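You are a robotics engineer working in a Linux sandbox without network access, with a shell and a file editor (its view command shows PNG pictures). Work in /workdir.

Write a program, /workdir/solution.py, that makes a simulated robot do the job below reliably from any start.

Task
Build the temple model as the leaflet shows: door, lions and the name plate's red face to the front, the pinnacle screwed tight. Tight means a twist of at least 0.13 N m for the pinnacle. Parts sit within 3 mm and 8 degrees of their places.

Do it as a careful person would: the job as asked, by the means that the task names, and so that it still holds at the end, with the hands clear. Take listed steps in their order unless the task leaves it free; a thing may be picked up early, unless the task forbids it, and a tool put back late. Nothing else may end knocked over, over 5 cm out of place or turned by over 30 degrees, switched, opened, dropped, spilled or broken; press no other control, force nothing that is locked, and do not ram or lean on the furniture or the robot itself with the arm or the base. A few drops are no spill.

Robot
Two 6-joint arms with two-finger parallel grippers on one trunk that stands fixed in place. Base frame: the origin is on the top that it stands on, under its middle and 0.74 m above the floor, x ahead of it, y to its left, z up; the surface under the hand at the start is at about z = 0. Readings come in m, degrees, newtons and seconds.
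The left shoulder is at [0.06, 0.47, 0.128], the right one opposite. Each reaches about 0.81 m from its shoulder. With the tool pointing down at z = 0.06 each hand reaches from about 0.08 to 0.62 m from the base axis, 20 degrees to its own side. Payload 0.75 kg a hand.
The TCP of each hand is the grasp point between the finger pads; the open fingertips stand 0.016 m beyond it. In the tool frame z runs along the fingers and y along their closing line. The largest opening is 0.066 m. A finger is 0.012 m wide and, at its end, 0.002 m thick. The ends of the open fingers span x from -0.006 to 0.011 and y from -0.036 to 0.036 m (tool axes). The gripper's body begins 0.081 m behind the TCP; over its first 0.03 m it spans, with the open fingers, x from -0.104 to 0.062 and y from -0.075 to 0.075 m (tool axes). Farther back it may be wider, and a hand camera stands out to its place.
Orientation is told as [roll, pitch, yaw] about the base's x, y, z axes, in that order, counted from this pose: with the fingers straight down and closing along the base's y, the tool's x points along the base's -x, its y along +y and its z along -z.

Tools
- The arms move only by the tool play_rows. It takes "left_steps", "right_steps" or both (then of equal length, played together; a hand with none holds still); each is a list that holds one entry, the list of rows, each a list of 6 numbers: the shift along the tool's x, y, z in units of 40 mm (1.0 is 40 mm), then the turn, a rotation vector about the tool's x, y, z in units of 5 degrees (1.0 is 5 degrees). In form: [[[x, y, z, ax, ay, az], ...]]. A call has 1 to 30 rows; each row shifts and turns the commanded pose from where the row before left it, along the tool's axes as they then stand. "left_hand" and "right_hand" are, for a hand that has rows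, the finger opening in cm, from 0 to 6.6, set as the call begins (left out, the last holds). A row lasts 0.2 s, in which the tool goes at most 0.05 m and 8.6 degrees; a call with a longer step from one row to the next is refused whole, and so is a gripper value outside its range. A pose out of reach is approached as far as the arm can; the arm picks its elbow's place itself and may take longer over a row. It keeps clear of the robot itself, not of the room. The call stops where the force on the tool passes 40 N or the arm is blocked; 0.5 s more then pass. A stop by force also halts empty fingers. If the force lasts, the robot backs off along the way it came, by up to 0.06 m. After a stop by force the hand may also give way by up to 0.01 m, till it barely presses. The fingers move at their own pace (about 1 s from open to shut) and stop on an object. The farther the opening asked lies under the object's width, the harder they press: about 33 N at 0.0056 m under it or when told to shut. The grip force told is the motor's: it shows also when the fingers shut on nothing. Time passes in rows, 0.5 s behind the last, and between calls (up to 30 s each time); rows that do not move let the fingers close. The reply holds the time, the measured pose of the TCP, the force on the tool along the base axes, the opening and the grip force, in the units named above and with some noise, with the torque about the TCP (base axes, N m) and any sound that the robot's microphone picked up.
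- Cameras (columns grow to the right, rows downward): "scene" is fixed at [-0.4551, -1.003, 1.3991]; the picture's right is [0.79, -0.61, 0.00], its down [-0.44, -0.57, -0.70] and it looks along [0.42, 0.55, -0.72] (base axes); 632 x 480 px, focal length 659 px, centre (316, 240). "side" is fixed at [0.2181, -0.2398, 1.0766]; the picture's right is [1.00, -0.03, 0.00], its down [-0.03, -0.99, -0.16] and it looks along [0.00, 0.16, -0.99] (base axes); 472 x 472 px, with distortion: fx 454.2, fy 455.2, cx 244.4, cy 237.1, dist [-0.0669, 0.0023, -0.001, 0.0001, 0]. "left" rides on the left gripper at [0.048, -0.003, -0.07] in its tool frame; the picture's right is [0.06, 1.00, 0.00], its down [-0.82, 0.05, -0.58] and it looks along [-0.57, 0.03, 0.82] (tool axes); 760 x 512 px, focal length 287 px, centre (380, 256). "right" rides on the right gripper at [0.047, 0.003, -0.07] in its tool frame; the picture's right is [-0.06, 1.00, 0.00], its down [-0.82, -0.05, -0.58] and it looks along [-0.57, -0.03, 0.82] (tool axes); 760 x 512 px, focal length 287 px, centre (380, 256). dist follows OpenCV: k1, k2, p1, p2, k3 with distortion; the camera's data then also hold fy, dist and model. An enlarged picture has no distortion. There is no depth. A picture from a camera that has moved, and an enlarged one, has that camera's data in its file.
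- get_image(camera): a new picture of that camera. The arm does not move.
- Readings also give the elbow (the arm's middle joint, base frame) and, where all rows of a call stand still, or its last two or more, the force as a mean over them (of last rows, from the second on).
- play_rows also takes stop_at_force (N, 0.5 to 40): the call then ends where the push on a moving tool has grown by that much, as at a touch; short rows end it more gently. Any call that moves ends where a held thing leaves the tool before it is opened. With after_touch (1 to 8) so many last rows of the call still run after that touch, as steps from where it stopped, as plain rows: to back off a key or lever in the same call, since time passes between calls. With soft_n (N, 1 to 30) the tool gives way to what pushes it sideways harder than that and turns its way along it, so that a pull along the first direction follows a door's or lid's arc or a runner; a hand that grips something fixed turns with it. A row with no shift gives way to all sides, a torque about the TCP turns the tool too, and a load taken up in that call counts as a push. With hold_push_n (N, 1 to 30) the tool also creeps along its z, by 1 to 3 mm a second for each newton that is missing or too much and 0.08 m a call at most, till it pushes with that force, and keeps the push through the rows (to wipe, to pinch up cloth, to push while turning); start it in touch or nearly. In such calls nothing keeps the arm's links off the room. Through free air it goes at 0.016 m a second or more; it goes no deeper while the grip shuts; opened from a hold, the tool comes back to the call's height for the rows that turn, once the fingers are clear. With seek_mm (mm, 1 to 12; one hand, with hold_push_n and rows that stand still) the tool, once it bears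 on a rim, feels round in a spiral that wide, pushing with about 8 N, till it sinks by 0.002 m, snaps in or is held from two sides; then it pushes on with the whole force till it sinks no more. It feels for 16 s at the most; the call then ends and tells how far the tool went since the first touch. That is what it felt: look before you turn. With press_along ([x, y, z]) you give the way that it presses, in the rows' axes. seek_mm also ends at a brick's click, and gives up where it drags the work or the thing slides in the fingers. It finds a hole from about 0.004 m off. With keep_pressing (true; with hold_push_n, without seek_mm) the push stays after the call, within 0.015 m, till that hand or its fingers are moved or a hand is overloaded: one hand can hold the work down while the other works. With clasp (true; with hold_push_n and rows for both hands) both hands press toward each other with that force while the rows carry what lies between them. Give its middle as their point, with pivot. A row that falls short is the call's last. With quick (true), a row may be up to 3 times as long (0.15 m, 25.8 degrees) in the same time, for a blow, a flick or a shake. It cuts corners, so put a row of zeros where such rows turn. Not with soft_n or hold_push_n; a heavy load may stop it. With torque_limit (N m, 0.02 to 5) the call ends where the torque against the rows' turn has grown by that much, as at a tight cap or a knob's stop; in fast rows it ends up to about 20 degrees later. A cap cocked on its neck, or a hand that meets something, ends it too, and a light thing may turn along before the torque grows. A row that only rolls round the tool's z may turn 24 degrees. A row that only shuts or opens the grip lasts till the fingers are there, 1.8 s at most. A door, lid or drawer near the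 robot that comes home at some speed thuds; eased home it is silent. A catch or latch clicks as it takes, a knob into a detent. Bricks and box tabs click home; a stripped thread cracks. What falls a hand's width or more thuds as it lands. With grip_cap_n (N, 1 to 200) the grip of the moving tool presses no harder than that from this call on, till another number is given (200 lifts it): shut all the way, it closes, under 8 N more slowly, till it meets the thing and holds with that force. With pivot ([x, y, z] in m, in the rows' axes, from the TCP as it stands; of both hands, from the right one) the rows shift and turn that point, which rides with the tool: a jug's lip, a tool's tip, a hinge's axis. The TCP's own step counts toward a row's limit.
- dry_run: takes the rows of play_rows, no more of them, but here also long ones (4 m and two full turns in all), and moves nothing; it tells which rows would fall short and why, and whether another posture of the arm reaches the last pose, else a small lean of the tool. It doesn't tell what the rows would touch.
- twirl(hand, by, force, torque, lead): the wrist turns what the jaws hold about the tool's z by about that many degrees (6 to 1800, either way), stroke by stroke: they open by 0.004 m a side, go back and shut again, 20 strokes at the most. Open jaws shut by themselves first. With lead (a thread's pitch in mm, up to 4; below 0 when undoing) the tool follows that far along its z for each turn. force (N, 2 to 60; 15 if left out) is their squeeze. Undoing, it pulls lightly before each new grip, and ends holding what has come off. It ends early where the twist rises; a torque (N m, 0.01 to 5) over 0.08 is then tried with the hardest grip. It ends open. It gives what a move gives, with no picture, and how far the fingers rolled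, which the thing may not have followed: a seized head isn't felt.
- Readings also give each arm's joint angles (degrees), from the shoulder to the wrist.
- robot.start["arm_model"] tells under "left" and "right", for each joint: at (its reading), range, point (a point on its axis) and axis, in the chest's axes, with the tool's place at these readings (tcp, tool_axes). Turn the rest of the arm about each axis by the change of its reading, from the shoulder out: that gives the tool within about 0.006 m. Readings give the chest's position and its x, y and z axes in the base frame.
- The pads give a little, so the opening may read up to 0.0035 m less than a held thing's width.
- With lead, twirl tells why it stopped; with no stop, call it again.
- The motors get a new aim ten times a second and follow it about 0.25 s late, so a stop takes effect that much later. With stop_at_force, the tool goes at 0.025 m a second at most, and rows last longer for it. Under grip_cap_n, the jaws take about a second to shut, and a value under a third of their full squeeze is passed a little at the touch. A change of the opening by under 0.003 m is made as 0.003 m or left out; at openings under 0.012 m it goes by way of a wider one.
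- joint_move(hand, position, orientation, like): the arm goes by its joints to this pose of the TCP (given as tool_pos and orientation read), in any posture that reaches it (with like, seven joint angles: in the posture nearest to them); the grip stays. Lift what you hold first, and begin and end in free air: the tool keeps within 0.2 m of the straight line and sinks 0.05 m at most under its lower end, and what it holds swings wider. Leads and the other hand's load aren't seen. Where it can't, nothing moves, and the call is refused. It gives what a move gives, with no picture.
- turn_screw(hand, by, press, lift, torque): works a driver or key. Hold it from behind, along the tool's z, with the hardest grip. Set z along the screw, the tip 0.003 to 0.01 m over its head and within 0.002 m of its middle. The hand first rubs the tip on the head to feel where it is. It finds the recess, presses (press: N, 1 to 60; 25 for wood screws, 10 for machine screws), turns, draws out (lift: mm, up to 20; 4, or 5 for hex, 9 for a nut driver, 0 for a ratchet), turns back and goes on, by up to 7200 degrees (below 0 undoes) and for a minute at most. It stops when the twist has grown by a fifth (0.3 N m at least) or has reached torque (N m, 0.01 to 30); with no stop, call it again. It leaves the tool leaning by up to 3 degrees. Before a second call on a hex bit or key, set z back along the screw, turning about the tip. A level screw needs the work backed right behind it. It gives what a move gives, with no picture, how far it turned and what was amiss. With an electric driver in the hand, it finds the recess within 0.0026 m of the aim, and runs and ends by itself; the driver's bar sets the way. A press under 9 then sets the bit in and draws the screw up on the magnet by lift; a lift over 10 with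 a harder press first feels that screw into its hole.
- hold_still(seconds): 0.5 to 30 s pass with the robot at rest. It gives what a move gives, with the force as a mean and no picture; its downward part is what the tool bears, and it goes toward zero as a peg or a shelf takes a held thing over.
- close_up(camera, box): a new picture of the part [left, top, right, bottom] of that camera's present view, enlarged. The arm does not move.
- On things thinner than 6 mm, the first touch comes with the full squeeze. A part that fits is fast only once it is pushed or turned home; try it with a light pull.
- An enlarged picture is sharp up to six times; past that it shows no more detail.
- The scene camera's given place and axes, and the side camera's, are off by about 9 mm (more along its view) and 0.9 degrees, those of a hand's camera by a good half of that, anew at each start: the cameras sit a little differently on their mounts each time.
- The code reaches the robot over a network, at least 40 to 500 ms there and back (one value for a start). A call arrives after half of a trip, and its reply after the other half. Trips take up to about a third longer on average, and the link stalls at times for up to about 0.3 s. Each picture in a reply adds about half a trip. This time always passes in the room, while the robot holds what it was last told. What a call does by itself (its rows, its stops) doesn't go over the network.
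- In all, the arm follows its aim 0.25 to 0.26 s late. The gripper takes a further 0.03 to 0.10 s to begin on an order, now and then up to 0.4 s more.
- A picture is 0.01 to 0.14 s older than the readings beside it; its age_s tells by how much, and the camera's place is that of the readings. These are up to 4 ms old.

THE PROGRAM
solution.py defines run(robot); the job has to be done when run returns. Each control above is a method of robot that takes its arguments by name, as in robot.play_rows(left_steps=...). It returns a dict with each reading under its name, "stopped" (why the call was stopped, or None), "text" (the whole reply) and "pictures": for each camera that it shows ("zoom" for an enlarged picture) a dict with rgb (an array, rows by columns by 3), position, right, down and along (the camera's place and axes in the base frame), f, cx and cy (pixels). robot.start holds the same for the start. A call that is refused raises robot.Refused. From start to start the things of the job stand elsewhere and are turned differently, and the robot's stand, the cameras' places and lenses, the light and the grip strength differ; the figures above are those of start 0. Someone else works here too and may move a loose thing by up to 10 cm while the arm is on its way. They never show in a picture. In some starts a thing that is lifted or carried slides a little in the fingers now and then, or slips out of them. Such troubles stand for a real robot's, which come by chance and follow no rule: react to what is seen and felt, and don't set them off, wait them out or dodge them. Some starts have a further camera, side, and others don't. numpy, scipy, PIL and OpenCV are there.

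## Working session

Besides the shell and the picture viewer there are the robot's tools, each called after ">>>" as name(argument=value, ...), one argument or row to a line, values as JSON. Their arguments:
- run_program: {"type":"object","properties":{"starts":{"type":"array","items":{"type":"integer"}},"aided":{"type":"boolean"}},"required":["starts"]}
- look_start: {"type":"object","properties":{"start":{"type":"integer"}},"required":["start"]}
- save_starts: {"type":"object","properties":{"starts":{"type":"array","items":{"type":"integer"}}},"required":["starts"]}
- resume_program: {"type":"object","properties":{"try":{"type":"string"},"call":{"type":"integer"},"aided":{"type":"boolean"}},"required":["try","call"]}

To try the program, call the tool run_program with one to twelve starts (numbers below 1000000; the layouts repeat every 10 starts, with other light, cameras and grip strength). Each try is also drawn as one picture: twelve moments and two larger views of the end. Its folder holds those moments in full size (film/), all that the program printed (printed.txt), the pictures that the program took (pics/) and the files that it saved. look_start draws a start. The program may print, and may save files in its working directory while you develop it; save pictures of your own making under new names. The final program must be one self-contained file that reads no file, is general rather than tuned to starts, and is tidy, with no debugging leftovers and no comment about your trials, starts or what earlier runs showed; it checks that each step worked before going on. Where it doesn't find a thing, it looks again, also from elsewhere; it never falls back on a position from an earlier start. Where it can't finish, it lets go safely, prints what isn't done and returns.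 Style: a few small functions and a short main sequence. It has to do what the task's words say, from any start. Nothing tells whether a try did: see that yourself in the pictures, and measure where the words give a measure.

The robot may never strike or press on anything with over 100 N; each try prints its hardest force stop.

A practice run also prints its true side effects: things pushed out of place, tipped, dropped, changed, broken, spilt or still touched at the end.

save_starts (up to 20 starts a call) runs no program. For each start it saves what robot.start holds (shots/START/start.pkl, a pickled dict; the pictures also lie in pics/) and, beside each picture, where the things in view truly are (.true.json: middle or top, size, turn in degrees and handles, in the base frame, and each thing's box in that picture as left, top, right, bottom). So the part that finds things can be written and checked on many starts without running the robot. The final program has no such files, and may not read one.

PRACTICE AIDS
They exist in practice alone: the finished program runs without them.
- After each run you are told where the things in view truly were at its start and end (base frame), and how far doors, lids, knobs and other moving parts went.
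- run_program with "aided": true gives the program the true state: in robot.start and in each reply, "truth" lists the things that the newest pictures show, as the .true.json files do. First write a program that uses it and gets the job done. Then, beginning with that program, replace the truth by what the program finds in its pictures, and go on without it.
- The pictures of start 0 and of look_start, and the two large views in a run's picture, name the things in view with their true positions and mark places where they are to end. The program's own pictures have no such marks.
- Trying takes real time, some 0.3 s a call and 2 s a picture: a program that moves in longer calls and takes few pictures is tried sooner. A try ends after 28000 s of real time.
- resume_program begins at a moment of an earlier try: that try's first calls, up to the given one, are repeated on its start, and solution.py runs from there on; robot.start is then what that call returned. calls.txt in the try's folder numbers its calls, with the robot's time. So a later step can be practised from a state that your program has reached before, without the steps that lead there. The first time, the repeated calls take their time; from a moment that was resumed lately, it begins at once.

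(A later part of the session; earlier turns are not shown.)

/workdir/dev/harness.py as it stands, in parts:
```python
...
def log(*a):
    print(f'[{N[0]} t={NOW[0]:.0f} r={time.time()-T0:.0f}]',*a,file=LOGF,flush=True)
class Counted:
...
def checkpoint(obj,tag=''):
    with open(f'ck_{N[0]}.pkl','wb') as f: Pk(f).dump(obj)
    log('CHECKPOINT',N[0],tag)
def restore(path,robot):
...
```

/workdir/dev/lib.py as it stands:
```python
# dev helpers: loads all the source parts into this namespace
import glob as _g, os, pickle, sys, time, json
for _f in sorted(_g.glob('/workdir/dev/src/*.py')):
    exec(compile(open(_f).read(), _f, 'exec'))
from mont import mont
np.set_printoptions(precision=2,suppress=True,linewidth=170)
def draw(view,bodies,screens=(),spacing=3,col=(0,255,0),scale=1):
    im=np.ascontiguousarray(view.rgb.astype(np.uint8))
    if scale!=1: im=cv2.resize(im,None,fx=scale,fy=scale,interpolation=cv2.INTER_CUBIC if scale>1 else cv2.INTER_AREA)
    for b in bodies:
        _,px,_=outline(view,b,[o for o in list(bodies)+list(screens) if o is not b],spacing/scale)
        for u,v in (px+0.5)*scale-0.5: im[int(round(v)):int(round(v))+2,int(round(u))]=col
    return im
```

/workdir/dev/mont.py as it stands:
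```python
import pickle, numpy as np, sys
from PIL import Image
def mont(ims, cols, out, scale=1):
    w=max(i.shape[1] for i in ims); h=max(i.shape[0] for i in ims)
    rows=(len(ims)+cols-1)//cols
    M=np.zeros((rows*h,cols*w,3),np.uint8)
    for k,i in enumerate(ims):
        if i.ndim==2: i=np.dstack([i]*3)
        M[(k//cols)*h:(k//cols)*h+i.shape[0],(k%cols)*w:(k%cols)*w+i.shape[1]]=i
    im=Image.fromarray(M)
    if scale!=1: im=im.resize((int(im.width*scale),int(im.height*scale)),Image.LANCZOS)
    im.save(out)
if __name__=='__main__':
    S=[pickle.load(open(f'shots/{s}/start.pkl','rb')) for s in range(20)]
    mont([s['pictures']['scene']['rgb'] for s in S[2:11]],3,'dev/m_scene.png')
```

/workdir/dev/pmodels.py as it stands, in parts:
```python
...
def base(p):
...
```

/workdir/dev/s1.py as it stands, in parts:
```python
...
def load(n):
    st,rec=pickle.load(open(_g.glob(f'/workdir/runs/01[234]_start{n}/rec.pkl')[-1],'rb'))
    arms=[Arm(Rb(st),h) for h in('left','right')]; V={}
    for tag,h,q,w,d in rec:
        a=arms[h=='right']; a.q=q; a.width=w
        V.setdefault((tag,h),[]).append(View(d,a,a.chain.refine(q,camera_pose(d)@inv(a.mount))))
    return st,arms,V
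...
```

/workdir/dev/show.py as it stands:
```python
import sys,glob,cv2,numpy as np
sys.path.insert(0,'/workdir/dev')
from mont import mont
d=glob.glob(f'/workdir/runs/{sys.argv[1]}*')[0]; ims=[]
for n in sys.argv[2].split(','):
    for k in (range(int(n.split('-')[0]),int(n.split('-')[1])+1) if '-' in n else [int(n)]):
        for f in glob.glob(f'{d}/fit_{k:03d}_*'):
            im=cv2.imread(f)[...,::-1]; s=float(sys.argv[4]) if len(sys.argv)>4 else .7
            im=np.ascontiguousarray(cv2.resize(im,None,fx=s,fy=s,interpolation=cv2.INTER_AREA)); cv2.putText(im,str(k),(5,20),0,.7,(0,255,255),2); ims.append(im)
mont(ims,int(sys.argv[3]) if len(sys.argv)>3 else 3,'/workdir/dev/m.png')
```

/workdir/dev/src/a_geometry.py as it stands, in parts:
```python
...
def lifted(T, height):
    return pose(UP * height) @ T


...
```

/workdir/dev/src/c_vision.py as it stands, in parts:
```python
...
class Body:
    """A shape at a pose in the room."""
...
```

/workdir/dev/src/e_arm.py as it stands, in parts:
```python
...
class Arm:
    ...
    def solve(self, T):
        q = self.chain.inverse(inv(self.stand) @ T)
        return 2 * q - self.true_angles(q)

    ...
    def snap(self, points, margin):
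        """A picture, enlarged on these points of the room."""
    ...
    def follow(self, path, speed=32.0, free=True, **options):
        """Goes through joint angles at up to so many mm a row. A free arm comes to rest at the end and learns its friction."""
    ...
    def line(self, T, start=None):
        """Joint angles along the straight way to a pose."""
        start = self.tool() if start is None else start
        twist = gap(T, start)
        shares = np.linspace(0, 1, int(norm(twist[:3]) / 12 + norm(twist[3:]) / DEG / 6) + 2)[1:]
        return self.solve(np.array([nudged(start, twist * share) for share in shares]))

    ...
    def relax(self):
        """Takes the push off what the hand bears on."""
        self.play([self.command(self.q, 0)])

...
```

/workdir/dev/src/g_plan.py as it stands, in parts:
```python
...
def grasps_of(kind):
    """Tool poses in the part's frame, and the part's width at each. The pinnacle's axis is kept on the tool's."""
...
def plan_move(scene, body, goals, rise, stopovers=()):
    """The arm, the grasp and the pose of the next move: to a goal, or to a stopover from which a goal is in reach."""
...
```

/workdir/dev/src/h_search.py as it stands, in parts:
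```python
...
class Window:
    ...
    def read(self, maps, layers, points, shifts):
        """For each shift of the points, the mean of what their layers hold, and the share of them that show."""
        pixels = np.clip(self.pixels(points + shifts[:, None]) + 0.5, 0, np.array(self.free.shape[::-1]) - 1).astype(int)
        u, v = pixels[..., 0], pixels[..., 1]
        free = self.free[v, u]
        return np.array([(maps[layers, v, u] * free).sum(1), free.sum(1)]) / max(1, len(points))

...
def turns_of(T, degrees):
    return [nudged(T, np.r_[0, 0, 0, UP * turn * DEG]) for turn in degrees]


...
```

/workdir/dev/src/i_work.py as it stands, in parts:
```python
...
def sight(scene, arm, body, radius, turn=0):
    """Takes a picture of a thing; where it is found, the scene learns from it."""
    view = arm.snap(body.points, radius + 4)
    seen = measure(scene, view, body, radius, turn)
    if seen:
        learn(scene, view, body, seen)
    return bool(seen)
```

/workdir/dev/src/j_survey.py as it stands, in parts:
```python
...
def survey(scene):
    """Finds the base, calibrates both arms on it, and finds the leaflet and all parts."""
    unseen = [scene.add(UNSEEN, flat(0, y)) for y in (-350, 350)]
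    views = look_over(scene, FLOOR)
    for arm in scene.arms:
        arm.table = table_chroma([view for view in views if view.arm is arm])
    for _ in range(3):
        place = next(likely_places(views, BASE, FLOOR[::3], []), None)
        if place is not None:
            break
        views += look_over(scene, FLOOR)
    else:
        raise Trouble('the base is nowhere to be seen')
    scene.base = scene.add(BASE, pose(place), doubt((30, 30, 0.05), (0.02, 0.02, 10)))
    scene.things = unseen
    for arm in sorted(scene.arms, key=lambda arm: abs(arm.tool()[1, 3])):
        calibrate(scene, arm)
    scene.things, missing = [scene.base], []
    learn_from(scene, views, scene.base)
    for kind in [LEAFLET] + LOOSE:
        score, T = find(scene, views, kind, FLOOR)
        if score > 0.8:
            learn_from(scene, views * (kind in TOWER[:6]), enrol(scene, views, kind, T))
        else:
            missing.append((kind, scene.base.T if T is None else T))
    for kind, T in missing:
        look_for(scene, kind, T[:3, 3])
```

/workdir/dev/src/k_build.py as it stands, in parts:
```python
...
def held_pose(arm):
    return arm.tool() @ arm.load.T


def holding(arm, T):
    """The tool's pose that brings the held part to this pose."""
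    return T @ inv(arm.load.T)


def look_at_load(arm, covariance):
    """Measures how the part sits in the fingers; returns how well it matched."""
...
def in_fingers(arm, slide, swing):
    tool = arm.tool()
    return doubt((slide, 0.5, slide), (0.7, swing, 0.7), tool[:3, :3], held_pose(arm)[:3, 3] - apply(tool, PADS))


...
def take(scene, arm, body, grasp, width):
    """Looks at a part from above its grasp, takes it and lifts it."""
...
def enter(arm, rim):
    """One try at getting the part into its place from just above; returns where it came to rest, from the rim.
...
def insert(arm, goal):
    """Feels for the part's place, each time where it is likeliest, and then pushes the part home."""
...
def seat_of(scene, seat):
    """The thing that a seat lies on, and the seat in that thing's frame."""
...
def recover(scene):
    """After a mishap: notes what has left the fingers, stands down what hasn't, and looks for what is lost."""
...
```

```bash
cd /workdir; cat runs/014_start3/log.txt | cut -c1-170 | tail -32; grep -v "  go \|  fit \|  measure" runs/014_start0/log.txt | cut -c1-170 | head -220
```

```text
[56 t=80 r=87]   fit 1 see_base base right m=0.70 s=1.12 [-0.55 -1.08  2.09  1.14  1.44  0.67]
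[57 t=80 r=90]   fit 2 see_base base right m=0.68 s=1.14 [-0.14 -0.1   0.18  1.24  0.44 -0.11]
[58 t=80 r=93]   fit 3 see_base base right m=0.70 s=1.15 [-0.01  0.06 -0.15  0.71  0.99 -0.25]
[59 t=80 r=94]   fit 4 see_base base right m=0.70 s=1.15 [-0.01  0.06 -0.02  0.06  0.19 -0.06]
[60 t=80 r=97]   fit 5 see_base base right m=0.70 s=1.15 [-0.05 -0.06 -0.04  1.33  0.46  0.05]
[60 t=80 r=97] CAL right [ 0.07  0.05 -0.01 -1.99  1.73  0.12] [-2.87  2.17 -1.26 -0.1   0.03 -0.03] [ 321.72 -156.93   -0.  ] 1.5867289164173006
[62 t=80 r=99]   fit 6 see_base base left m=0.00 s=0.00 [0. 0. 0. 0. 0. 0.]
[63 t=80 r=102]   fit 7 see_base base left m=0.00 s=0.00 [0. 0. 0. 0. 0. 0.]
[64 t=80 r=104]   fit 8 see_base base left m=0.00 s=0.00 [0. 0. 0. 0. 0. 0.]
[65 t=80 r=106]   fit 9 see_base base left m=0.00 s=0.00 [0. 0. 0. 0. 0. 0.]
[66 t=80 r=108]   fit 10 see_base base left m=0.00 s=0.00 [0. 0. 0. 0. 0. 0.]
[67 t=80 r=111]   fit 11 see_base base left m=0.00 s=0.00 [0. 0. 0. 0. 0. 0.]
[68 t=80 r=113]   fit 12 see_base base left m=0.00 s=0.00 [0. 0. 0. 0. 0. 0.]
[69 t=80 r=115]   fit 13 see_base base left m=0.00 s=0.00 [0. 0. 0. 0. 0. 0.]
[70 t=80 r=117]   fit 14 see_base base left m=0.00 s=0.00 [0. 0. 0. 0. 0. 0.]
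[71 t=80 r=119]   fit 15 see_base base left m=0.00 s=0.00 [0. 0. 0. 0. 0. 0.]
[72 t=80 r=122]   fit 16 see_base base left m=0.00 s=0.00 [0. 0. 0. 0. 0. 0.]
[73 t=80 r=124]   fit 17 see_base base left m=0.00 s=0.00 [0. 0. 0. 0. 0. 0.]
[74 t=80 r=127]   fit 18 see_base base left m=0.00 s=0.00 [0. 0. 0. 0. 0. 0.]
[75 t=80 r=129]   fit 19 see_base base left m=0.00 s=0.00 [0. 0. 0. 0. 0. 0.]
[75 t=80 r=129] Traceback (most recent call last):
  File "solution.py", line 8, in run
    survey(scene); checkpoint(scene,'survey')
    ~~~~~~^^^^^^^
  File "/workdir/dev/src/j_survey.py", line 211, in survey
    calibrate(scene, arm)
    ~~~~~~~~~^^^^^^^^^^^^
  File "<string>", line 26, in g
  File "/workdir/dev/src/j_survey.py", line 181, in calibrate
    raise Trouble("the %s arm's camera can't make out the base" % arm.hand)
<run_path>.Trouble: the left arm's camera can't make out the base

[58 t=71 r=93] CAL left [-0.28  0.17  0.04  2.86 -1.96 -0.33] [-5.71  0.54 -3.48  0.13  0.16 -0.33] [283.48 -41.36   0.  ] -2.8044867525520445
[64 t=71 r=103] CAL right [ 0.46  0.01 -0.01  2.33  0.22  3.67] [-1.05 -4.17 -4.59  0.24  0.17 -0.06] [279.58 -47.33  -0.  ] -0.2205038007010756
[64 t=71 r=108]  find leaflet 1.35 (array([ 588., -180.,    0.]), 5, 0)
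[64 t=71 r=109]  find large roof 1.23 (array([ 181., -267.,    0.]), 75, 0)
[64 t=71 r=110]  find middle roof 1.24 (array([ 403., -247.,    0.]), 6, 0)
[64 t=71 r=111]  find small roof 1.32 (array([ 365., -425.,    0.]), 56, 0)
[64 t=71 r=113]  find ground storey 1.24 (array([381., 111.,   0.]), 75, 0)
[64 t=71 r=114]  find middle storey 1.26 (array([304., 199.,   0.]), 36, 0)
[64 t=71 r=115]  find top storey 1.25 (array([108., -62.,   0.]), 5, 0)
[64 t=71 r=117]  find stair 1.28 (array([176., 108.,   0.]), 16, 0)
[64 t=71 r=118]  find stupa 1.22 (array([524., 206.,   0.]), 18, 0)
[64 t=71 r=119]  find stupa 1.08 (array([75., 16.,  0.]), 24, 0)
[64 t=71 r=120]  find slotted block 1.23 (array([469.,  93.,   0.]), 172, 0)
[64 t=71 r=121]  find name plate 1.21 (array([469.,  93.,   5.]), 171, 0)
[64 t=71 r=123]  find lion 1.06 (array([174., 185.,   0.]), 35, 0)
[64 t=71 r=124]  find lion 1.0 (array([293., 138.,   0.]), 65, 0)
[64 t=71 r=125]  find pinnacle 1.19 (array([ 264., -383.,    0.]), 0, 0)
[64 t=71 r=126]  find lotus ring 1.36 (array([ 442., -159.,    0.]), -5, 0)
[64 t=71 r=127] CHECKPOINT 64 survey
[64 t=71 r=127] PLAN stair [176. 108.   0.] ('left', 'lean', 5, array([248., -49.,  11.]), True)
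[68 t=112 r=143]   settle True 1 [-0.43 -1.08  1.59 -0.43  0.16  0.05]
[70 t=114 r=145]   grip 0 -> 24.8 33.0
[78 t=124 r=155]   settle True 2 [ 0.03  0.02  0.78 -0.23 -0.02 -0.03]
[79 t=126 r=156]  enter [ 0.18  0.16 -3.55  0.39 -0.03 -0.05] F [-1.3, 3.7, 2.0]
[80 t=128 r=158]  down [ 0.6  -0.5   0.36  0.08  0.01  0.05] [3.5, -10.3, 15.4]
[82 t=130 r=159]   grip 35.8 -> 35.7 0.0
[84 t=132 r=161] SEAT stair True [ 0.2  -0.13  0.09  0.09  0.21 -0.12]
[84 t=132 r=161] CHECKPOINT 84 step 0 stair
[85 t=133 r=161]   grip 66 -> 65.8 0.0
[85 t=133 r=162] PLAN lion [293. 138.   0.] ('left', 'lean', 0, array([214.,  -9.,  11.]), True)
[90 t=142 r=168]   grip 0 -> 21.0 33.0
[103 t=164 r=192]   settle True 6 [-0.06 -0.3   0.23 -0.21 -0.41  0.07]
[104 t=166 r=193]  enter [-0.35  1.   -3.97  0.64  0.44 -0.06] F [-1.9, 4.1, 2.3]
[105 t=167 r=195]  down [ 0.59  0.26  0.86 -0.29 -0.09 -0.23] [4.1, -13.5, 4.4]
[107 t=169 r=196]   grip 32.0 -> 32.2 0.0
[109 t=171 r=198] SEAT lion True [ 0.26 -0.07  0.27 -0.05  0.29 -0.11]
[109 t=171 r=198] CHECKPOINT 109 step 1 lion
[110 t=173 r=199]   grip 66 -> 66.10000000000001 0.1
[110 t=173 r=200] PLAN lion [174. 185.   0.] ('left', 'lean', 5, array([213., -87.,  11.]), True)
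[115 t=184 r=208]   grip 0 -> 21.0 32.8
[131 t=204 r=230]   settle False 10 [ 0.19 -0.65  2.05 -0.12 -0.58 -0.09]
[132 t=205 r=232]  enter [ 0.07 -0.09  1.16 -0.21  0.49  0.09] F [1.1, -0.9, 8.2]
[136 t=210 r=237]   settle True 3 [ 0.16 -0.18  0.79  0.31 -0.11 -0.  ]
[137 t=211 r=238]  enter [-0.13  0.2  -3.68 -0.44  0.11 -0.04] F [-1.2, 1.0, 2.6]
[138 t=213 r=240]  down [ 0.69 -0.38  2.36 -0.45 -0.29 -0.19] [-7.7, 25.5, 4.2]
[140 t=214 r=241]   grip 32.0 -> 32.2 0.0
[142 t=217 r=244] SEAT lion True [ 0.46 -0.19  0.18 -0.04  0.2  -0.  ]
[142 t=217 r=244] CHECKPOINT 142 step 2 lion
[143 t=218 r=245]   grip 66 -> 66.10000000000001 0.1
[143 t=218 r=249] PLAN stupa [75. 16.  0.] ('left', 'lean', 35, array([214.,  35.,  11.]), True)
[147 t=230 r=257]   settle True 1 [ 0.05 -0.99 -0.04 -0.04 -0.42  0.09]
[149 t=233 r=259]   settle True 1 [ 0.07 -0.7  -0.41  0.06 -0.4  -0.03]
[150 t=234 r=260]   grip 0 -> 20.6 33.1
[160 t=246 r=275]   settle True 4 [-0.13 -0.12  0.42  0.1  -0.2  -0.32]
[161 t=248 r=276]  enter [-0.4   0.6  -3.56  0.22  0.47  0.37] F [-0.5, 1.8, 4.3]
[162 t=250 r=278]  down [-0.39 -0.74  0.62 -0.45  0.11  0.03] [-0.6, 2.7, 12.6]
[164 t=251 r=280]   grip 31.6 -> 31.8 0.0
[166 t=254 r=283] SEAT stupa True [ 0.1  -0.53  0.38 -0.04 -0.03 -0.08]
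[166 t=254 r=283] CHECKPOINT 166 step 3 stupa
[167 t=255 r=284]   grip 66 -> 65.8 0.1
[167 t=255 r=284] PLAN stupa [524. 206.   0.] ('left', 'lean', 17, array([ 213., -131.,   11.]), True)
[172 t=266 r=292]   settle True 1 [-0.38 -0.34  1.32  0.19 -0.23 -0.03]
[173 t=267 r=293]   grip 0 -> 20.6 32.5
[189 t=288 r=316]   settle False 10 [ 0.32  0.18 -1.38 -0.14  0.19  0.38]
[190 t=290 r=318]  enter [-0.43  0.47 -4.73  0.85  0.04 -0.47] F [-0.6, 1.0, 4.8]
[191 t=291 r=320]  down [ 0.2  -0.6   0.95 -0.07  0.19  0.13] [7.3, -24.3, 0.8]
[193 t=293 r=321]   grip 31.6 -> 31.8 0.2
[195 t=295 r=324] SEAT stupa False [ 0.23  1.52  2.77 -0.8  -0.22  0.  ]
[196 t=297 r=324]   grip 66 -> 65.8 0.1
[196 t=297 r=324] PLAN stupa [ 213. -130.   14.] ('right', 'lean', 0, array([ 213., -131.,   11.]), True)
[202 t=313 r=337]   grip 0 -> 20.6 32.3
[214 t=332 r=359]   settle True 5 [-0.08 -0.06  0.37  0.4   0.67 -0.08]
[215 t=333 r=360]  enter [ 0.04 -0.62 -3.91 -0.83 -0.56  0.18] F [-0.4, -0.2, 6.4]
[216 t=334 r=362]  down [ 0.5  -0.35  0.78  0.07 -0.23  0.34] [-1.0, -1.7, 20.4]
[218 t=336 r=364]   grip 31.6 -> 31.8 0.0
[220 t=339 r=367] SEAT stupa True [0.35 0.26 0.34 0.09 0.07 0.49]
[220 t=339 r=367] CHECKPOINT 220 step 4 stupa
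[221 t=340 r=367]   grip 66 -> 65.8 0.1
[221 t=340 r=368]  front name plate [ 0.   -0.19]
[221 t=340 r=368] PLAN name plate [469.  93.   5.] ('left', 'lean', 0, array([177., -48.,  11.]), True)
[227 t=355 r=378]   grip 0 -> 2.1 33.0
[244 t=380 r=409]   settle False 10 [-0.22  0.33 -0.4   0.46 -0.75 -0.03]
[245 t=381 r=411]  enter [ 0.44  0.56 -0.56 -0.01  0.82 -0.05] F [-1.6, 5.3, 6.1]
[251 t=388 r=418]   settle True 5 [ 0.11 -0.    1.03  0.19 -0.34 -0.04]
[252 t=390 r=419]  enter [ 0.02  0.05 -1.01 -0.15  0.33  0.04] F [-2.7, 9.5, 3.7]
[263 t=403 r=427]   settle False 10 [-0.05 -0.71  0.75 -0.09 -1.42 -0.06]
[264 t=404 r=428]  enter [-0.42  0.57 -1.13  0.13  1.41  0.07] F [-1.2, 4.4, 6.6]
[275 t=417 r=437]   settle False 10 [-0.67 -0.45  0.38  1.36 -2.01  0.07]
[276 t=419 r=438]  enter [ 0.79  0.12 -2.66 -1.32  2.01 -0.07] F [-3.1, 8.6, 4.8]
[287 t=432 r=446]   settle False 10 [ 0.5   0.09 -0.21  0.17 -0.63 -0.05]
[288 t=433 r=447]  enter [ 0.09  0.4  -2.05  0.07  0.72  0.06] F [0.1, 2.3, 7.2]
[299 t=446 r=455]   settle False 10 [ 0.29 -0.17 -0.63  0.83 -1.17  0.01]
[300 t=448 r=456]  enter [-0.12 -0.14  0.56 -0.9   1.07 -0.01] F [-1.3, 5.4, 6.1]
[308 t=458 r=462]   settle True 7 [ 0.   -0.35  0.27  0.01 -0.02 -0.16]
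[309 t=459 r=463]  enter [ 0.21  0.3   0.44 -0.17  0.03  0.15] F [-0.9, 4.5, 9.8]
[320 t=472 r=470]   settle False 10 [-0.13  0.08 -0.43  1.34  0.39  0.02]
[321 t=473 r=471]  enter [-0.06  1.13 -2.64 -0.9  -0.32 -0.02] F [-3.7, 15.4, 1.7]
[328 t=482 r=476]   settle True 6 [-0.13 -0.01  0.29  0.62  0.14 -0.02]
[329 t=483 r=477]  enter [ 0.06  0.24 -2.36 -0.49 -0.15  0.01] F [1.3, -4.3, 8.4]
[339 t=495 r=484]   settle True 9 [-0.1  -0.28 -0.43  0.42  0.05 -0.02]
[340 t=496 r=485]  enter [-0.18  1.6  -3.22  0.03  0.03 -0.09] F [-1.1, 0.6, 6.3]
[341 t=498 r=486]  down [-0.11  3.48 -1.31  0.12  0.03 -0.01] [0.8, -5.3, 8.5]
[343 t=500 r=488]   grip 13.1 -> 12.9 0.0
[345 t=502 r=489] SEAT name plate True [-0.06  1.03 -0.28  0.   -0.03  0.09]
[345 t=502 r=489] CHECKPOINT 345 step 5 name plate
[346 t=503 r=490]   grip 66 -> 65.8 0.0
[346 t=503 r=490]  front ground storey [ 0.53  0.    0.   -0.27]
[346 t=503 r=490] PLAN ground storey [381. 112.  -0.] ('left', 'lean', 10, array([315., -49.,  53.]), True)
[354 t=525 r=499]   settle True 1 [ 0.72 -0.37  0.03 -0.03 -0.09 -0.13]
[356 t=528 r=500]   settle True 1 [-0.2   0.25  0.27  0.24  0.32  0.05]
[357 t=529 r=500]   grip 0 -> 17.1 32.8
[368 t=549 r=511]   settle True 4 [-0.2   0.22 -0.33 -0.08  0.29 -0.47]
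[369 t=550 r=512]  enter [ 0.4  -0.68 -1.52  0.28 -0.19  0.51] F [-5.5, 11.0, 3.8]
[380 t=563 r=518]   settle False 10 [ 0.04 -0.38 -1.05 -0.37  0.59  0.06]
[381 t=565 r=519]  enter [-0.5   1.12 -6.73  0.99 -0.33  0.02] F [-6.7, 13.3, -3.1]
[382 t=566 r=520]  down [-0.87  0.9   2.18 -0.48 -0.04 -0.03] [8.2, -15.0, 2.7]
[384 t=568 r=521]   grip 28.1 -> 28.299999999999997 0.1
[386 t=570 r=522] SEAT ground storey True [-0.28  0.37  0.21  0.07 -0.04  0.05]
[386 t=570 r=522] CHECKPOINT 386 step 6 ground storey
[387 t=572 r=522]   grip 66 -> 66.10000000000001 0.2
[387 t=572 r=522] PLAN large roof [ 182. -267.    0.] ('right', 'lean', 0, array([315., -49.,  95.]), True)
[395 t=592 r=530]   grip 0 -> 45.1 32.5
[403 t=604 r=537]   settle True 3 [-0.12 -0.04  1.67 -0.26 -0.04  0.03]
[404 t=605 r=538]  enter [ 0.29 -0.08 -4.47  0.19  0.01 -0.06] F [-0.9, -1.2, 1.5]
[405 t=608 r=539]  down [ 0.48 -0.16  0.8   0.19 -0.1  -0.13] [4.7, 6.5, 14.3]
[407 t=610 r=541]   grip 56.1 -> 56.300000000000004 0.0
[409 t=612 r=542] SEAT large roof True [ 0.09 -0.6   0.41  0.    0.07 -0.06]
[409 t=612 r=542] CHECKPOINT 409 step 7 large roof
[409 t=612 r=542] PLAN middle storey [303. 199.  -0.] ('left', 'lean', 17, array([315., -49., 123.]), True)
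[417 t=632 r=551]   grip 0 -> 12.9 32.5
[426 t=644 r=558]   settle True 3 [-0.25  0.21 -0.85  0.34  0.3  -0.06]
[427 t=645 r=559]  enter [ 0.26 -0.34 -2.22 -0.12 -0.13  0.04] F [-3.0, 4.3, 4.3]
[429 t=647 r=560]   settle True 1 [ 0.26 -0.17  0.12 -0.18 -0.05  0.02]
[430 t=649 r=561]  enter [-0.77  0.49 -4.82  0.71  0.4  -0.1 ] F [-7.1, 11.6, -4.5]
[431 t=650 r=562]  down [-0.82  1.11  0.97 -0.12 -0.05  0.23] [11.7, -19.6, 8.1]
[433 t=652 r=563]   grip 23.9 -> 23.8 0.1
[435 t=654 r=565] SEAT middle storey True [-0.41  0.82  0.16 -0.05 -0.03  0.16]
[435 t=654 r=565] CHECKPOINT 435 step 8 middle storey
[436 t=656 r=565]   grip 66 -> 65.5 0.0
[436 t=656 r=565] PLAN middle roof [ 402. -247.    0.] ('right', 'lean', 0, array([315., -49., 145.]), True)
[444 t=676 r=573]   grip 0 -> 35.0 33.4
[458 t=696 r=584]   settle True 9 [ 0.17 -0.23 -0.71 -0.47  0.15  0.06]
[459 t=698 r=584]  enter [ 0.06  0.77 -6.73 -0.11  0.3  -0.08] F [-4.3, -8.5, -2.0]
[460 t=700 r=586]  down [ 0.64  0.7   1.35  0.34 -0.36 -0.06] [8.8, 13.5, 6.3]
[462 t=702 r=587]   grip 46.0 -> 46.199999999999996 0.1
[464 t=704 r=589] SEAT middle roof True [ 0.34 -0.2   0.7  -0.12  0.02  0.06]
[464 t=704 r=589] CHECKPOINT 464 step 9 middle roof
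[464 t=704 r=589] PLAN top storey [108. -62.  -0.] ('right', 'lean', 5, array([315., -49., 171.]), True)
[471 t=716 r=594]   grip 0 -> 9.799999999999999 32.8
[478 t=727 r=601]   settle True 1 [ 0.07  0.25  0.12  0.19  0.11 -0.16]
[479 t=728 r=602]  enter [-0.03  0.17 -7.87 -0.88  0.33  0.2 ] F [-8.2, -12.7, -5.5]
[480 t=730 r=603]  down [-0.54 -0.52 -0.99  0.16 -0.11  0.14] [9.8, 17.0, 7.2]
[482 t=731 r=605]   grip 20.8 -> 20.6 0.1
[484 t=734 r=606] SEAT top storey True [-0.5  -0.19  0.05  0.15  0.01  0.24]
[484 t=734 r=606] CHECKPOINT 484 step 10 top storey
[485 t=735 r=607]   grip 66 -> 66.10000000000001 0.0
[485 t=735 r=607] PLAN small roof [ 364. -425.   -0.] ('right', 'lean', 5, array([315., -49., 193.]), True)
[493 t=752 r=614]   grip 0 -> 22.700000000000003 33.3
[509 t=778 r=628]   settle False 10 [-0.82 -0.53  0.48 -0.82 -0.01  0.07]
[510 t=780 r=629]  enter [ 1.19  1.29 -2.11  0.85 -0.02 -0.17] F [-4.8, -7.6, 0.7]
[521 t=793 r=635]   settle False 10 [-1.03 -1.17  0.64 -1.34  0.25  0.14]
[522 t=794 r=636]  enter [ 1.59  1.47 -2.29  1.27 -0.29 -0.13] F [-8.3, -13.1, -3.6]
[533 t=807 r=642]   settle False 10 [-0.53  0.27  1.06 -0.45  0.31 -0.31]
[534 t=809 r=643]  enter [ 1.15  1.12 -4.82  0.06 -0.06  0.25] F [-7.6, -11.7, -5.1]
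[535 t=811 r=646]  down [ 1.72  1.71 -0.47  0.49 -0.21  0.14] [10.3, 17.3, 7.1]
[537 t=813 r=648]   grip 33.7 -> 33.9 0.1
[539 t=815 r=649] SEAT small roof True [ 1.35  1.52 -0.32 -0.15  0.02  0.17]
[539 t=815 r=649] CHECKPOINT 539 step 11 small roof
[540 t=816 r=649]   grip 66 -> 65.8 0.0
[540 t=816 r=650] PLAN lotus ring [ 442. -159.    0.] ('right', 'lean', 10, array([314., -49., 218.]), True)
[546 t=831 r=656]   settle True 1 [-1.22 -0.54 -1.31  0.1   0.09 -0.17]
[548 t=834 r=657]   settle True 1 [-0.84 -0.48 -0.22 -0.1  -0.18 -0.28]
[549 t=835 r=658]   grip 0 -> 23.8 32.7
[564 t=854 r=669]   settle True 9 [-0.11 -0.18  0.61 -0.83  0.33 -0.07]
[565 t=855 r=670]  enter [ 1.16  1.01 -5.79  0.54 -0.09  0.04] F [-1.6, -1.6, 1.9]
[566 t=857 r=672]  down [ 1.59  1.28  0.79  0.78 -0.46  0.15] [3.1, 5.0, 3.4]
[568 t=859 r=674]   grip 34.8 -> 34.7 0.0
[570 t=860 r=675] SEAT lotus ring True [ 0.86 -0.36  0.03  0.01  0.01  0.05]
[570 t=860 r=675] CHECKPOINT 570 step 12 lotus ring
```

View /workdir/runs/014_start0/film.png

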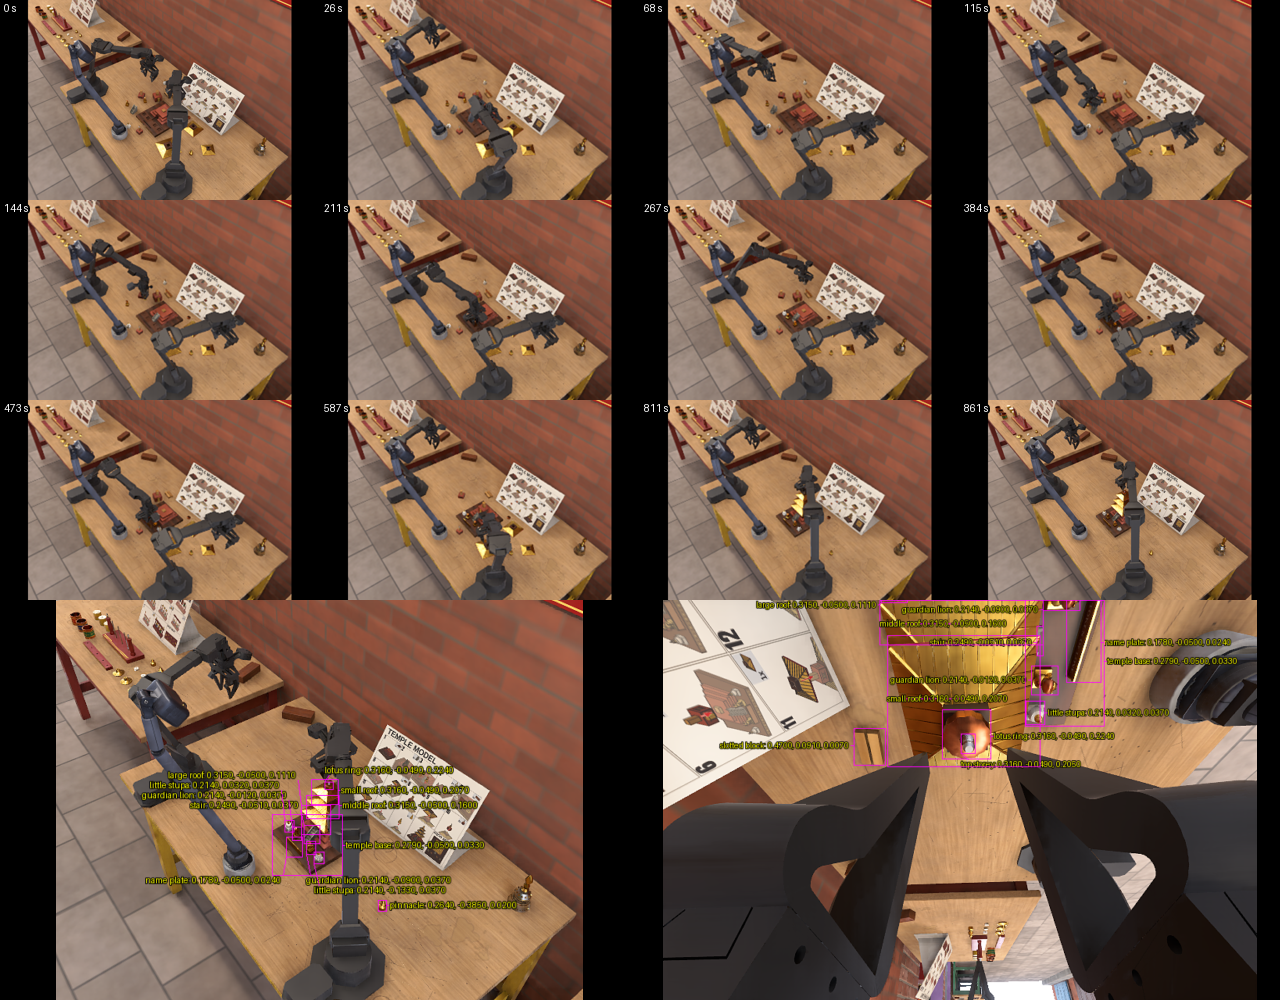

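```bash
cd /workdir; awk '/CHECKPOINT 166/,/CHECKPOINT 345/' runs/014_start0/log.txt | grep "fit\|measure\|SEAT\|PLAN" | cut -c1-150; cd dev; python3 show.py 014_start0 $(awk '/CHECKPOINT 220/,/CHECKPOINT 345/' ../runs/014_start0/log.txt | grep " fit " | awk '{print $5}' | paste -sd,) 3
```

```text
[167 t=255 r=284] PLAN stupa [524. 206.   0.] ('left', 'lean', 17, array([ 213., -131.,   11.]), True)
[169 t=261 r=289]   fit 57 measure stupa left m=0.77 s=1.04 [ 0.14  0.04  0.71  0.41 -0.61 -0.53]
[169 t=261 r=289]   measure stupa [-1.06  0.04  0.71  0.39 -0.62  2.47]
[174 t=267 r=294]   fit 58 look_at_load stupa left m=0.74 [ 0.11 -0.35 -0.04  0.21 -0.46  0.08]
[177 t=275 r=302]   fit 59 look_at_load stupa left m=0.75 [-0.   -0.08 -0.1  -0.05 -0.04  0.02]
[178 t=275 r=303]   fit 60 measure base left m=0.71 s=0.46 [ 0.43 -0.12  0.45  0.08 -0.06  0.13]
[178 t=275 r=304]   measure base None
[195 t=295 r=324]   fit 61 measure stupa left m=0.82 s=0.91 [-0.05 -1.59 -1.47 -0.85 -0.5  -0.03]
[195 t=295 r=324]   measure stupa [-0.05  2.01 -1.47 -0.85 -0.5  -0.03]
[195 t=295 r=324] SEAT stupa False [ 0.23  1.52  2.77 -0.8  -0.22  0.  ]
[196 t=297 r=324] PLAN stupa [ 213. -130.   14.] ('right', 'lean', 0, array([ 213., -131.,   11.]), True)
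[199 t=308 r=333]   fit 62 measure stupa right m=0.80 s=1.14 [ 0.22  0.08  0.06  0.37  0.06 -2.29]
[199 t=308 r=333]   measure stupa [ 0.22 -1.12  0.06  0.38  0.05  0.71]
[203 t=313 r=338]   fit 63 look_at_load stupa right m=0.59 [-0.42  0.39 -0.04 -0.42 -0.33 -0.43]
[207 t=324 r=350]   fit 64 look_at_load stupa right m=0.74 [ 0.02  0.4  -1.05 -0.08  0.03  0.04]
[208 t=324 r=351]   fit 65 measure base right m=0.72 s=0.68 [-0.   -0.24  0.09  0.11  0.2   0.15]
[208 t=324 r=351]   measure base [-0.   -0.24  0.09  0.11  0.2   0.15]
[220 t=339 r=366]   fit 66 measure stupa right m=0.77 s=1.04 [-0.07  0.25  1.27  0.32  0.41  0.22]
[220 t=339 r=366]   measure stupa [-0.07  0.25  1.27  0.32  0.41  0.22]
[220 t=339 r=367] SEAT stupa True [0.35 0.26 0.34 0.09 0.07 0.49]
[221 t=340 r=368] PLAN name plate [469.  93.   5.] ('left', 'lean', 0, array([177., -48.,  11.]), True)
[224 t=350 r=375]   fit 67 measure name_plate left m=0.80 s=1.13 [ 0.42 -0.21 -0.17 -0.05 -0.02  1.27]
[224 t=350 r=375]   measure name_plate [-1.29 -3.63 -0.17 -0.05 -0.02  1.27]
[228 t=355 r=379]   fit 68 look_at_load name_plate left m=0.71 [ 1.26  0.15  0.   -0.05  0.14  0.28]
[232 t=365 r=391]   fit 69 look_at_load name_plate left m=0.77 [-0.25  0.59 -0.05  0.64  0.19 -0.6 ]
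[233 t=365 r=393]   fit 70 measure base left m=0.62 s=0.55 [ 0.59 -0.69  0.66 -0.65 -1.1  -0.08]
[233 t=365 r=393]   measure base None
[345 t=502 r=489]   fit 71 measure name_plate left m=0.78 s=1.30 [ 0.55 -0.2  -0.3  -0.01 -0.54  0.19]
[345 t=502 r=489]   measure name_plate [ 0.55 -3.62 -0.3  -0.01 -0.54  0.19]
[345 t=502 r=489] SEAT name plate True [-0.06  1.03 -0.28  0.   -0.03  0.09]
```

View /workdir/dev/m.png

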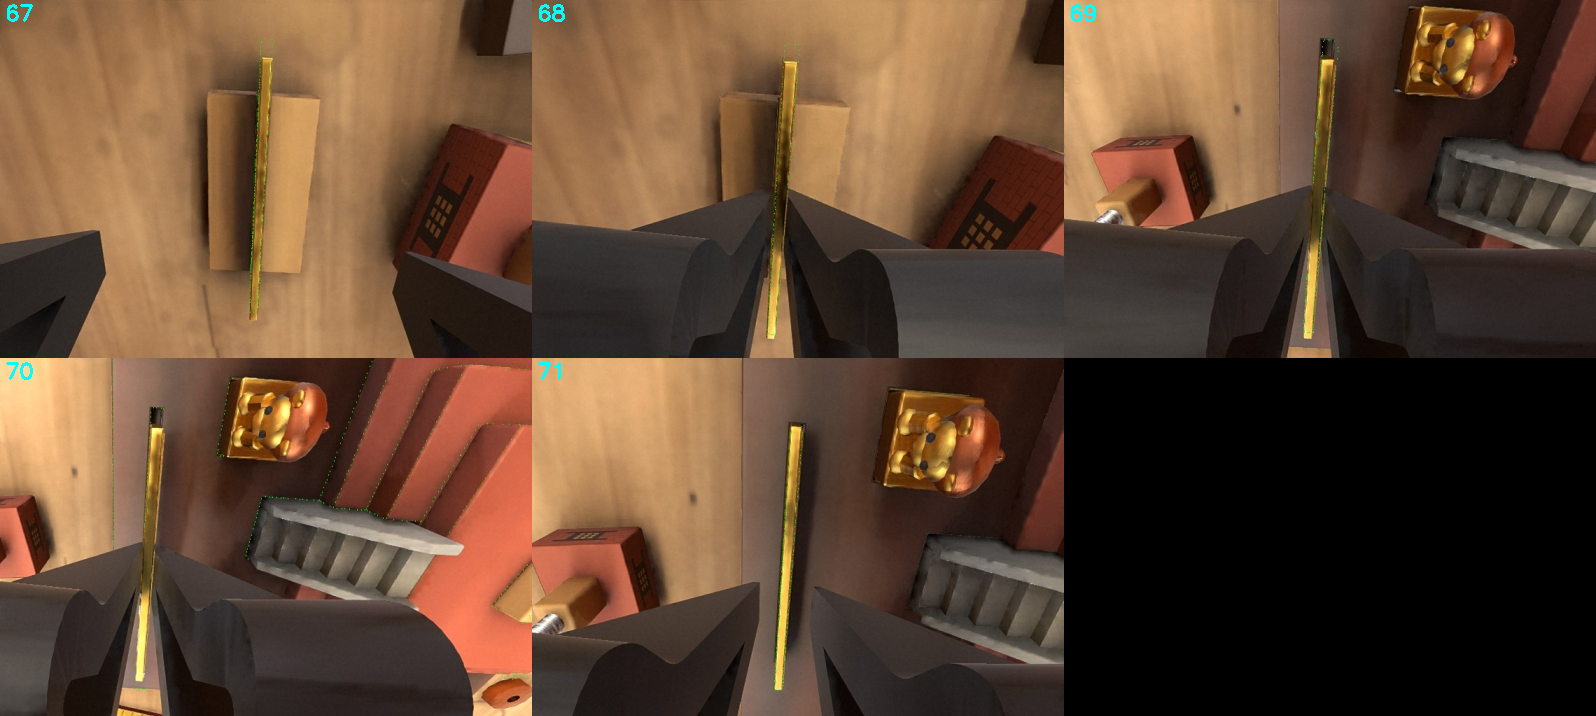

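```bash
cd /workdir; cat > solution.py <<'EOF'
import sys
sys.path.insert(0,'/workdir/dev')
exec(open('/workdir/dev/lib.py').read()); exec(open('/workdir/dev/harness.py').read())
def tr(robot,arm,body):
    v=arm.snap(body.points,25); PIC[0]+=1; cv2.imwrite(f'fit_{PIC[0]:03d}_x.jpg',v.rgb[...,::-1])
    log('TRUTH',[{k:x for k,x in t.items() if k!='box'} for t in robot.truth if t['name'] in('pinnacle',)])
def run(robot):
    robot=Counted(robot)
    try:
        scene=restore('/workdir/runs/014_start0/ck_570.pkl',robot)
        recover(scene); kind,seat=STEPS[-1]
        body=[b for b in scene.things if b.kind is kind][0]
        seats = turns_of(seat, range(0, 360, 30))
        arm,index,goal,direct=plan_move(scene, body, [scene.base.T @ T for T in seats], kind.goes_in + 22)
        grasp, width = (values[index] for values in grasps_of(kind))
        seat = inv(scene.base.T) @ goal
        anchor, offset = seat_of(scene, seat)
        take(scene, arm, body, grasp, width)
        go(scene, arm, arm.solve(holding(arm, lifted(anchor.T @ offset, kind.goes_in + 22))))
        look_at_load(arm, in_fingers(arm, 1, 2)); log('load',arm.load.T)
        sight(scene, arm, anchor, 3)
        goal=anchor.T@offset
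        rest=enter(arm,lifted(goal,kind.goes_in)); held=Body(kind.shape,held_pose(arm)); tr(robot,arm,held)
        arm.follow(arm.line(holding(arm, lifted(goal, 0))), 5, free=False); log('down',gap(held_pose(arm),goal)/U6); tr(robot,arm,held)
        arm.relax(); log('relax',gap(held_pose(arm),goal)/U6)
        scene.goal=goal; checkpoint(scene,'on stud')
        for k in range(3):
            arm.read(robot.twirl(hand=arm.hand,by=360,lead=1,torque=0.2,force=15)); log('twirl',gap(held_pose(arm),goal)/U6,arm.q/DEG); tr(robot,arm,held)
    except Exception:
        import traceback; log(traceback.format_exc())
EOF
```

```text
(no output)
```

>>> resume_program(
  try="014_start0",
  call=570,
  aided=true,
)

```text
start 0: the program ran to its end; ended at 867 s after 3 calls; force stops 0; side effects: none; picture: runs/015_start0/film.png
truly, at the start (base frame, m): stair middle [0.176, 0.106, 0.025], turned -74.0 degrees; guardian lion middle [0.292, 0.137, 0.025], turned -24.0 degrees; guardian lion middle [0.174, 0.184, 0.025], turned -53.0 degrees; little stupa middle [0.524, 0.204, 0.025], turned -70.0 degrees; little stupa middle [0.075, 0.014, 0.025], turned 23.0 degrees; name plate middle [0.468, 0.092, 0.02], turned -97.0 degrees; ground storey middle [0.381, 0.11, 0.041], turned -17.0 degrees; large roof middle [0.182, -0.268, 0.015], turned -105.0 degrees; middle storey middle [0.304, 0.198, 0.03], turned -52.0 degrees; middle roof middle [0.403, -0.248, 0.013], turned -85.0 degrees; top storey middle [0.109, -0.064, 0.032], turned 96.0 degrees; small roof middle [0.365, -0.427, 0.013], turned 147.0 degrees; lotus ring middle [0.442, -0.16, 0.004], turned 136.0 degrees; pinnacle middle [0.264, -0.385, 0.02], turned -120.0 degrees; temple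 base middle [0.278, -0.05, 0.033], turned -90.0 degrees; slotted block middle [0.468, 0.092, 0.007], turned -97.0 degrees
truly, at the end (base frame, m): stair middle [0.249, -0.051, 0.037], turned -90.0 degrees; guardian lion middle [0.214, -0.012, 0.037], turned -90.0 degrees; guardian lion middle [0.214, -0.09, 0.037], turned -90.0 degrees; little stupa middle [0.214, -0.133, 0.037], turned 1.0 degrees; little stupa middle [0.214, 0.032, 0.037], turned 90.0 degrees; name plate middle [0.178, -0.05, 0.024], turned 90.0 degrees; ground storey middle [0.315, -0.05, 0.095], turned -90.0 degrees; large roof middle [0.315, -0.05, 0.111], turned -180.0 degrees; middle storey middle [0.315, -0.05, 0.155], turned 1.0 degrees; middle roof middle [0.315, -0.05, 0.16], turned -179.0 degrees; top storey middle [0.316, -0.049, 0.205], turned 1.0 degrees; small roof middle [0.316, -0.049, 0.207], turned -89.0 degrees; lotus ring middle [0.316, -0.049, 0.224], turned 140.0 degrees; pinnacle middle [0.207, -0.365, 0.02], turned -116.0 degrees; temple base middle [0.279, -0.05, 0.033], turned -90.0 degrees; leaflet middle [0.589, -0.181, 0.133], turned -86.0 degrees
```

```bash
cd /workdir; cat runs/015_start0/log.txt | cut -c1-200; ls runs/015_start0 runs/015_start0/pics; cat runs/015_start0/calls.txt | tail -5
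```

```text
[571 t=862 r=477]   grip 66 -> 65.8 0.1
[571 t=862 r=477] PLAN pinnacle [ 264. -383.    0.] ('right', 'lean', 10, array([314., -49., 226.]), True)
[572 t=867 r=480]   go right 1 [ 252. -383.  101.]
[573 t=867 r=481]   fit 1 measure pinnacle right m=0.02 s=0.06 [ 0.14  0.28  0.04  0.06 -0.04  0.01]
[573 t=867 r=481]   measure pinnacle None
[573 t=867 r=481] Traceback (most recent call last):
  File "solution.py", line 18, in run
    take(scene, arm, body, grasp, width)
    ~~~~^^^^^^^^^^^^^^^^^^^^^^^^^^^^^^^^
  File "/workdir/dev/src/k_build.py", line 45, in take
    raise Trouble('the %s is not where it was' % body.kind.name)
<run_path>.Trouble: the pinnacle is not where it was

runs/015_start0:
calls.txt
film
film.png
fit_001_pinnacle.jpg
log.txt
pics
printed.txt
solution.py

runs/015_start0/pics:
620_zoom.json
620_zoom.png
623_zoom.json
623_zoom.png
569 860.4 s play_rows
570 860.5 s close_up
571 861.9 s play_rows
572 867.2 s play_rows
573 867.3 s close_up
```

```bash
cd /workdir; python3 - <<'EOF'
s=open('solution.py').read()
a=s.index("        recover(scene); kind"); b=s.index("        go(scene, arm, arm.solve(holding")
s=s[:a]+'''        for _ in range(3):
          try:
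            recover(scene); kind,seat=STEPS[-1]
            body=[b for b in scene.things if b.kind is kind][0]
            seats = turns_of(seat, range(0, 360, 30))
            arm,index,goal,direct=plan_move(scene, body, [scene.base.T @ T for T in seats], kind.goes_in + 22)
            grasp, width = (values[index] for values in grasps_of(kind))
            seat = inv(scene.base.T) @ goal
            anchor, offset = seat_of(scene, seat)
            take(scene, arm, body, grasp, width); break
          except Trouble as t: log(t)
'''+s[b:]
open('solution.py','w').write(s)
EOF
```

```text
(no output)
```

>>> resume_program(
  try="014_start0",
  call=570,
  aided=true,
)

```text
start 0: the program ran to its end; ended at 1012 s after 43 calls; force stops 0; side effects: none; picture: runs/016_start0/film.png
truly, at the start (base frame, m): stair middle [0.176, 0.106, 0.025], turned -74.0 degrees; guardian lion middle [0.292, 0.137, 0.025], turned -24.0 degrees; guardian lion middle [0.174, 0.184, 0.025], turned -53.0 degrees; little stupa middle [0.524, 0.204, 0.025], turned -70.0 degrees; little stupa middle [0.075, 0.014, 0.025], turned 23.0 degrees; name plate middle [0.468, 0.092, 0.02], turned -97.0 degrees; ground storey middle [0.381, 0.11, 0.041], turned -17.0 degrees; large roof middle [0.182, -0.268, 0.015], turned -105.0 degrees; middle storey middle [0.304, 0.198, 0.03], turned -52.0 degrees; middle roof middle [0.403, -0.248, 0.013], turned -85.0 degrees; top storey middle [0.109, -0.064, 0.032], turned 96.0 degrees; small roof middle [0.365, -0.427, 0.013], turned 147.0 degrees; lotus ring middle [0.442, -0.16, 0.004], turned 136.0 degrees; pinnacle middle [0.264, -0.385, 0.02], turned -120.0 degrees; temple base middle [0.278, -0.05, 0.033],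 turned -90.0 degrees; slotted block middle [0.468, 0.092, 0.007], turned -97.0 degrees
truly, at the end (base frame, m): stair middle [0.249, -0.051, 0.037], turned -90.0 degrees; guardian lion middle [0.214, -0.012, 0.037], turned -90.0 degrees; guardian lion middle [0.214, -0.09, 0.037], turned -90.0 degrees; little stupa middle [0.214, -0.133, 0.037], turned 1.0 degrees; little stupa middle [0.214, 0.032, 0.037], turned 90.0 degrees; name plate middle [0.178, -0.05, 0.024], turned 90.0 degrees; large roof middle [0.315, -0.05, 0.111], turned 180.0 degrees; middle roof middle [0.315, -0.05, 0.16], turned 177.0 degrees; small roof middle [0.315, -0.05, 0.207], turned -97.0 degrees; lotus ring middle [0.315, -0.049, 0.224], turned 122.0 degrees; pinnacle middle [0.315, -0.05, 0.252], turned -35.0 degrees; temple base middle [0.279, -0.05, 0.033], turned -90.0 degrees; leaflet middle [0.589, -0.181, 0.133], turned -86.0 degrees; slotted block middle [0.47, 0.091, 0.007], turned -97.0 degrees; timber offcut middle [0.61, 0.53, 0.018], turned -55.0 degrees
```

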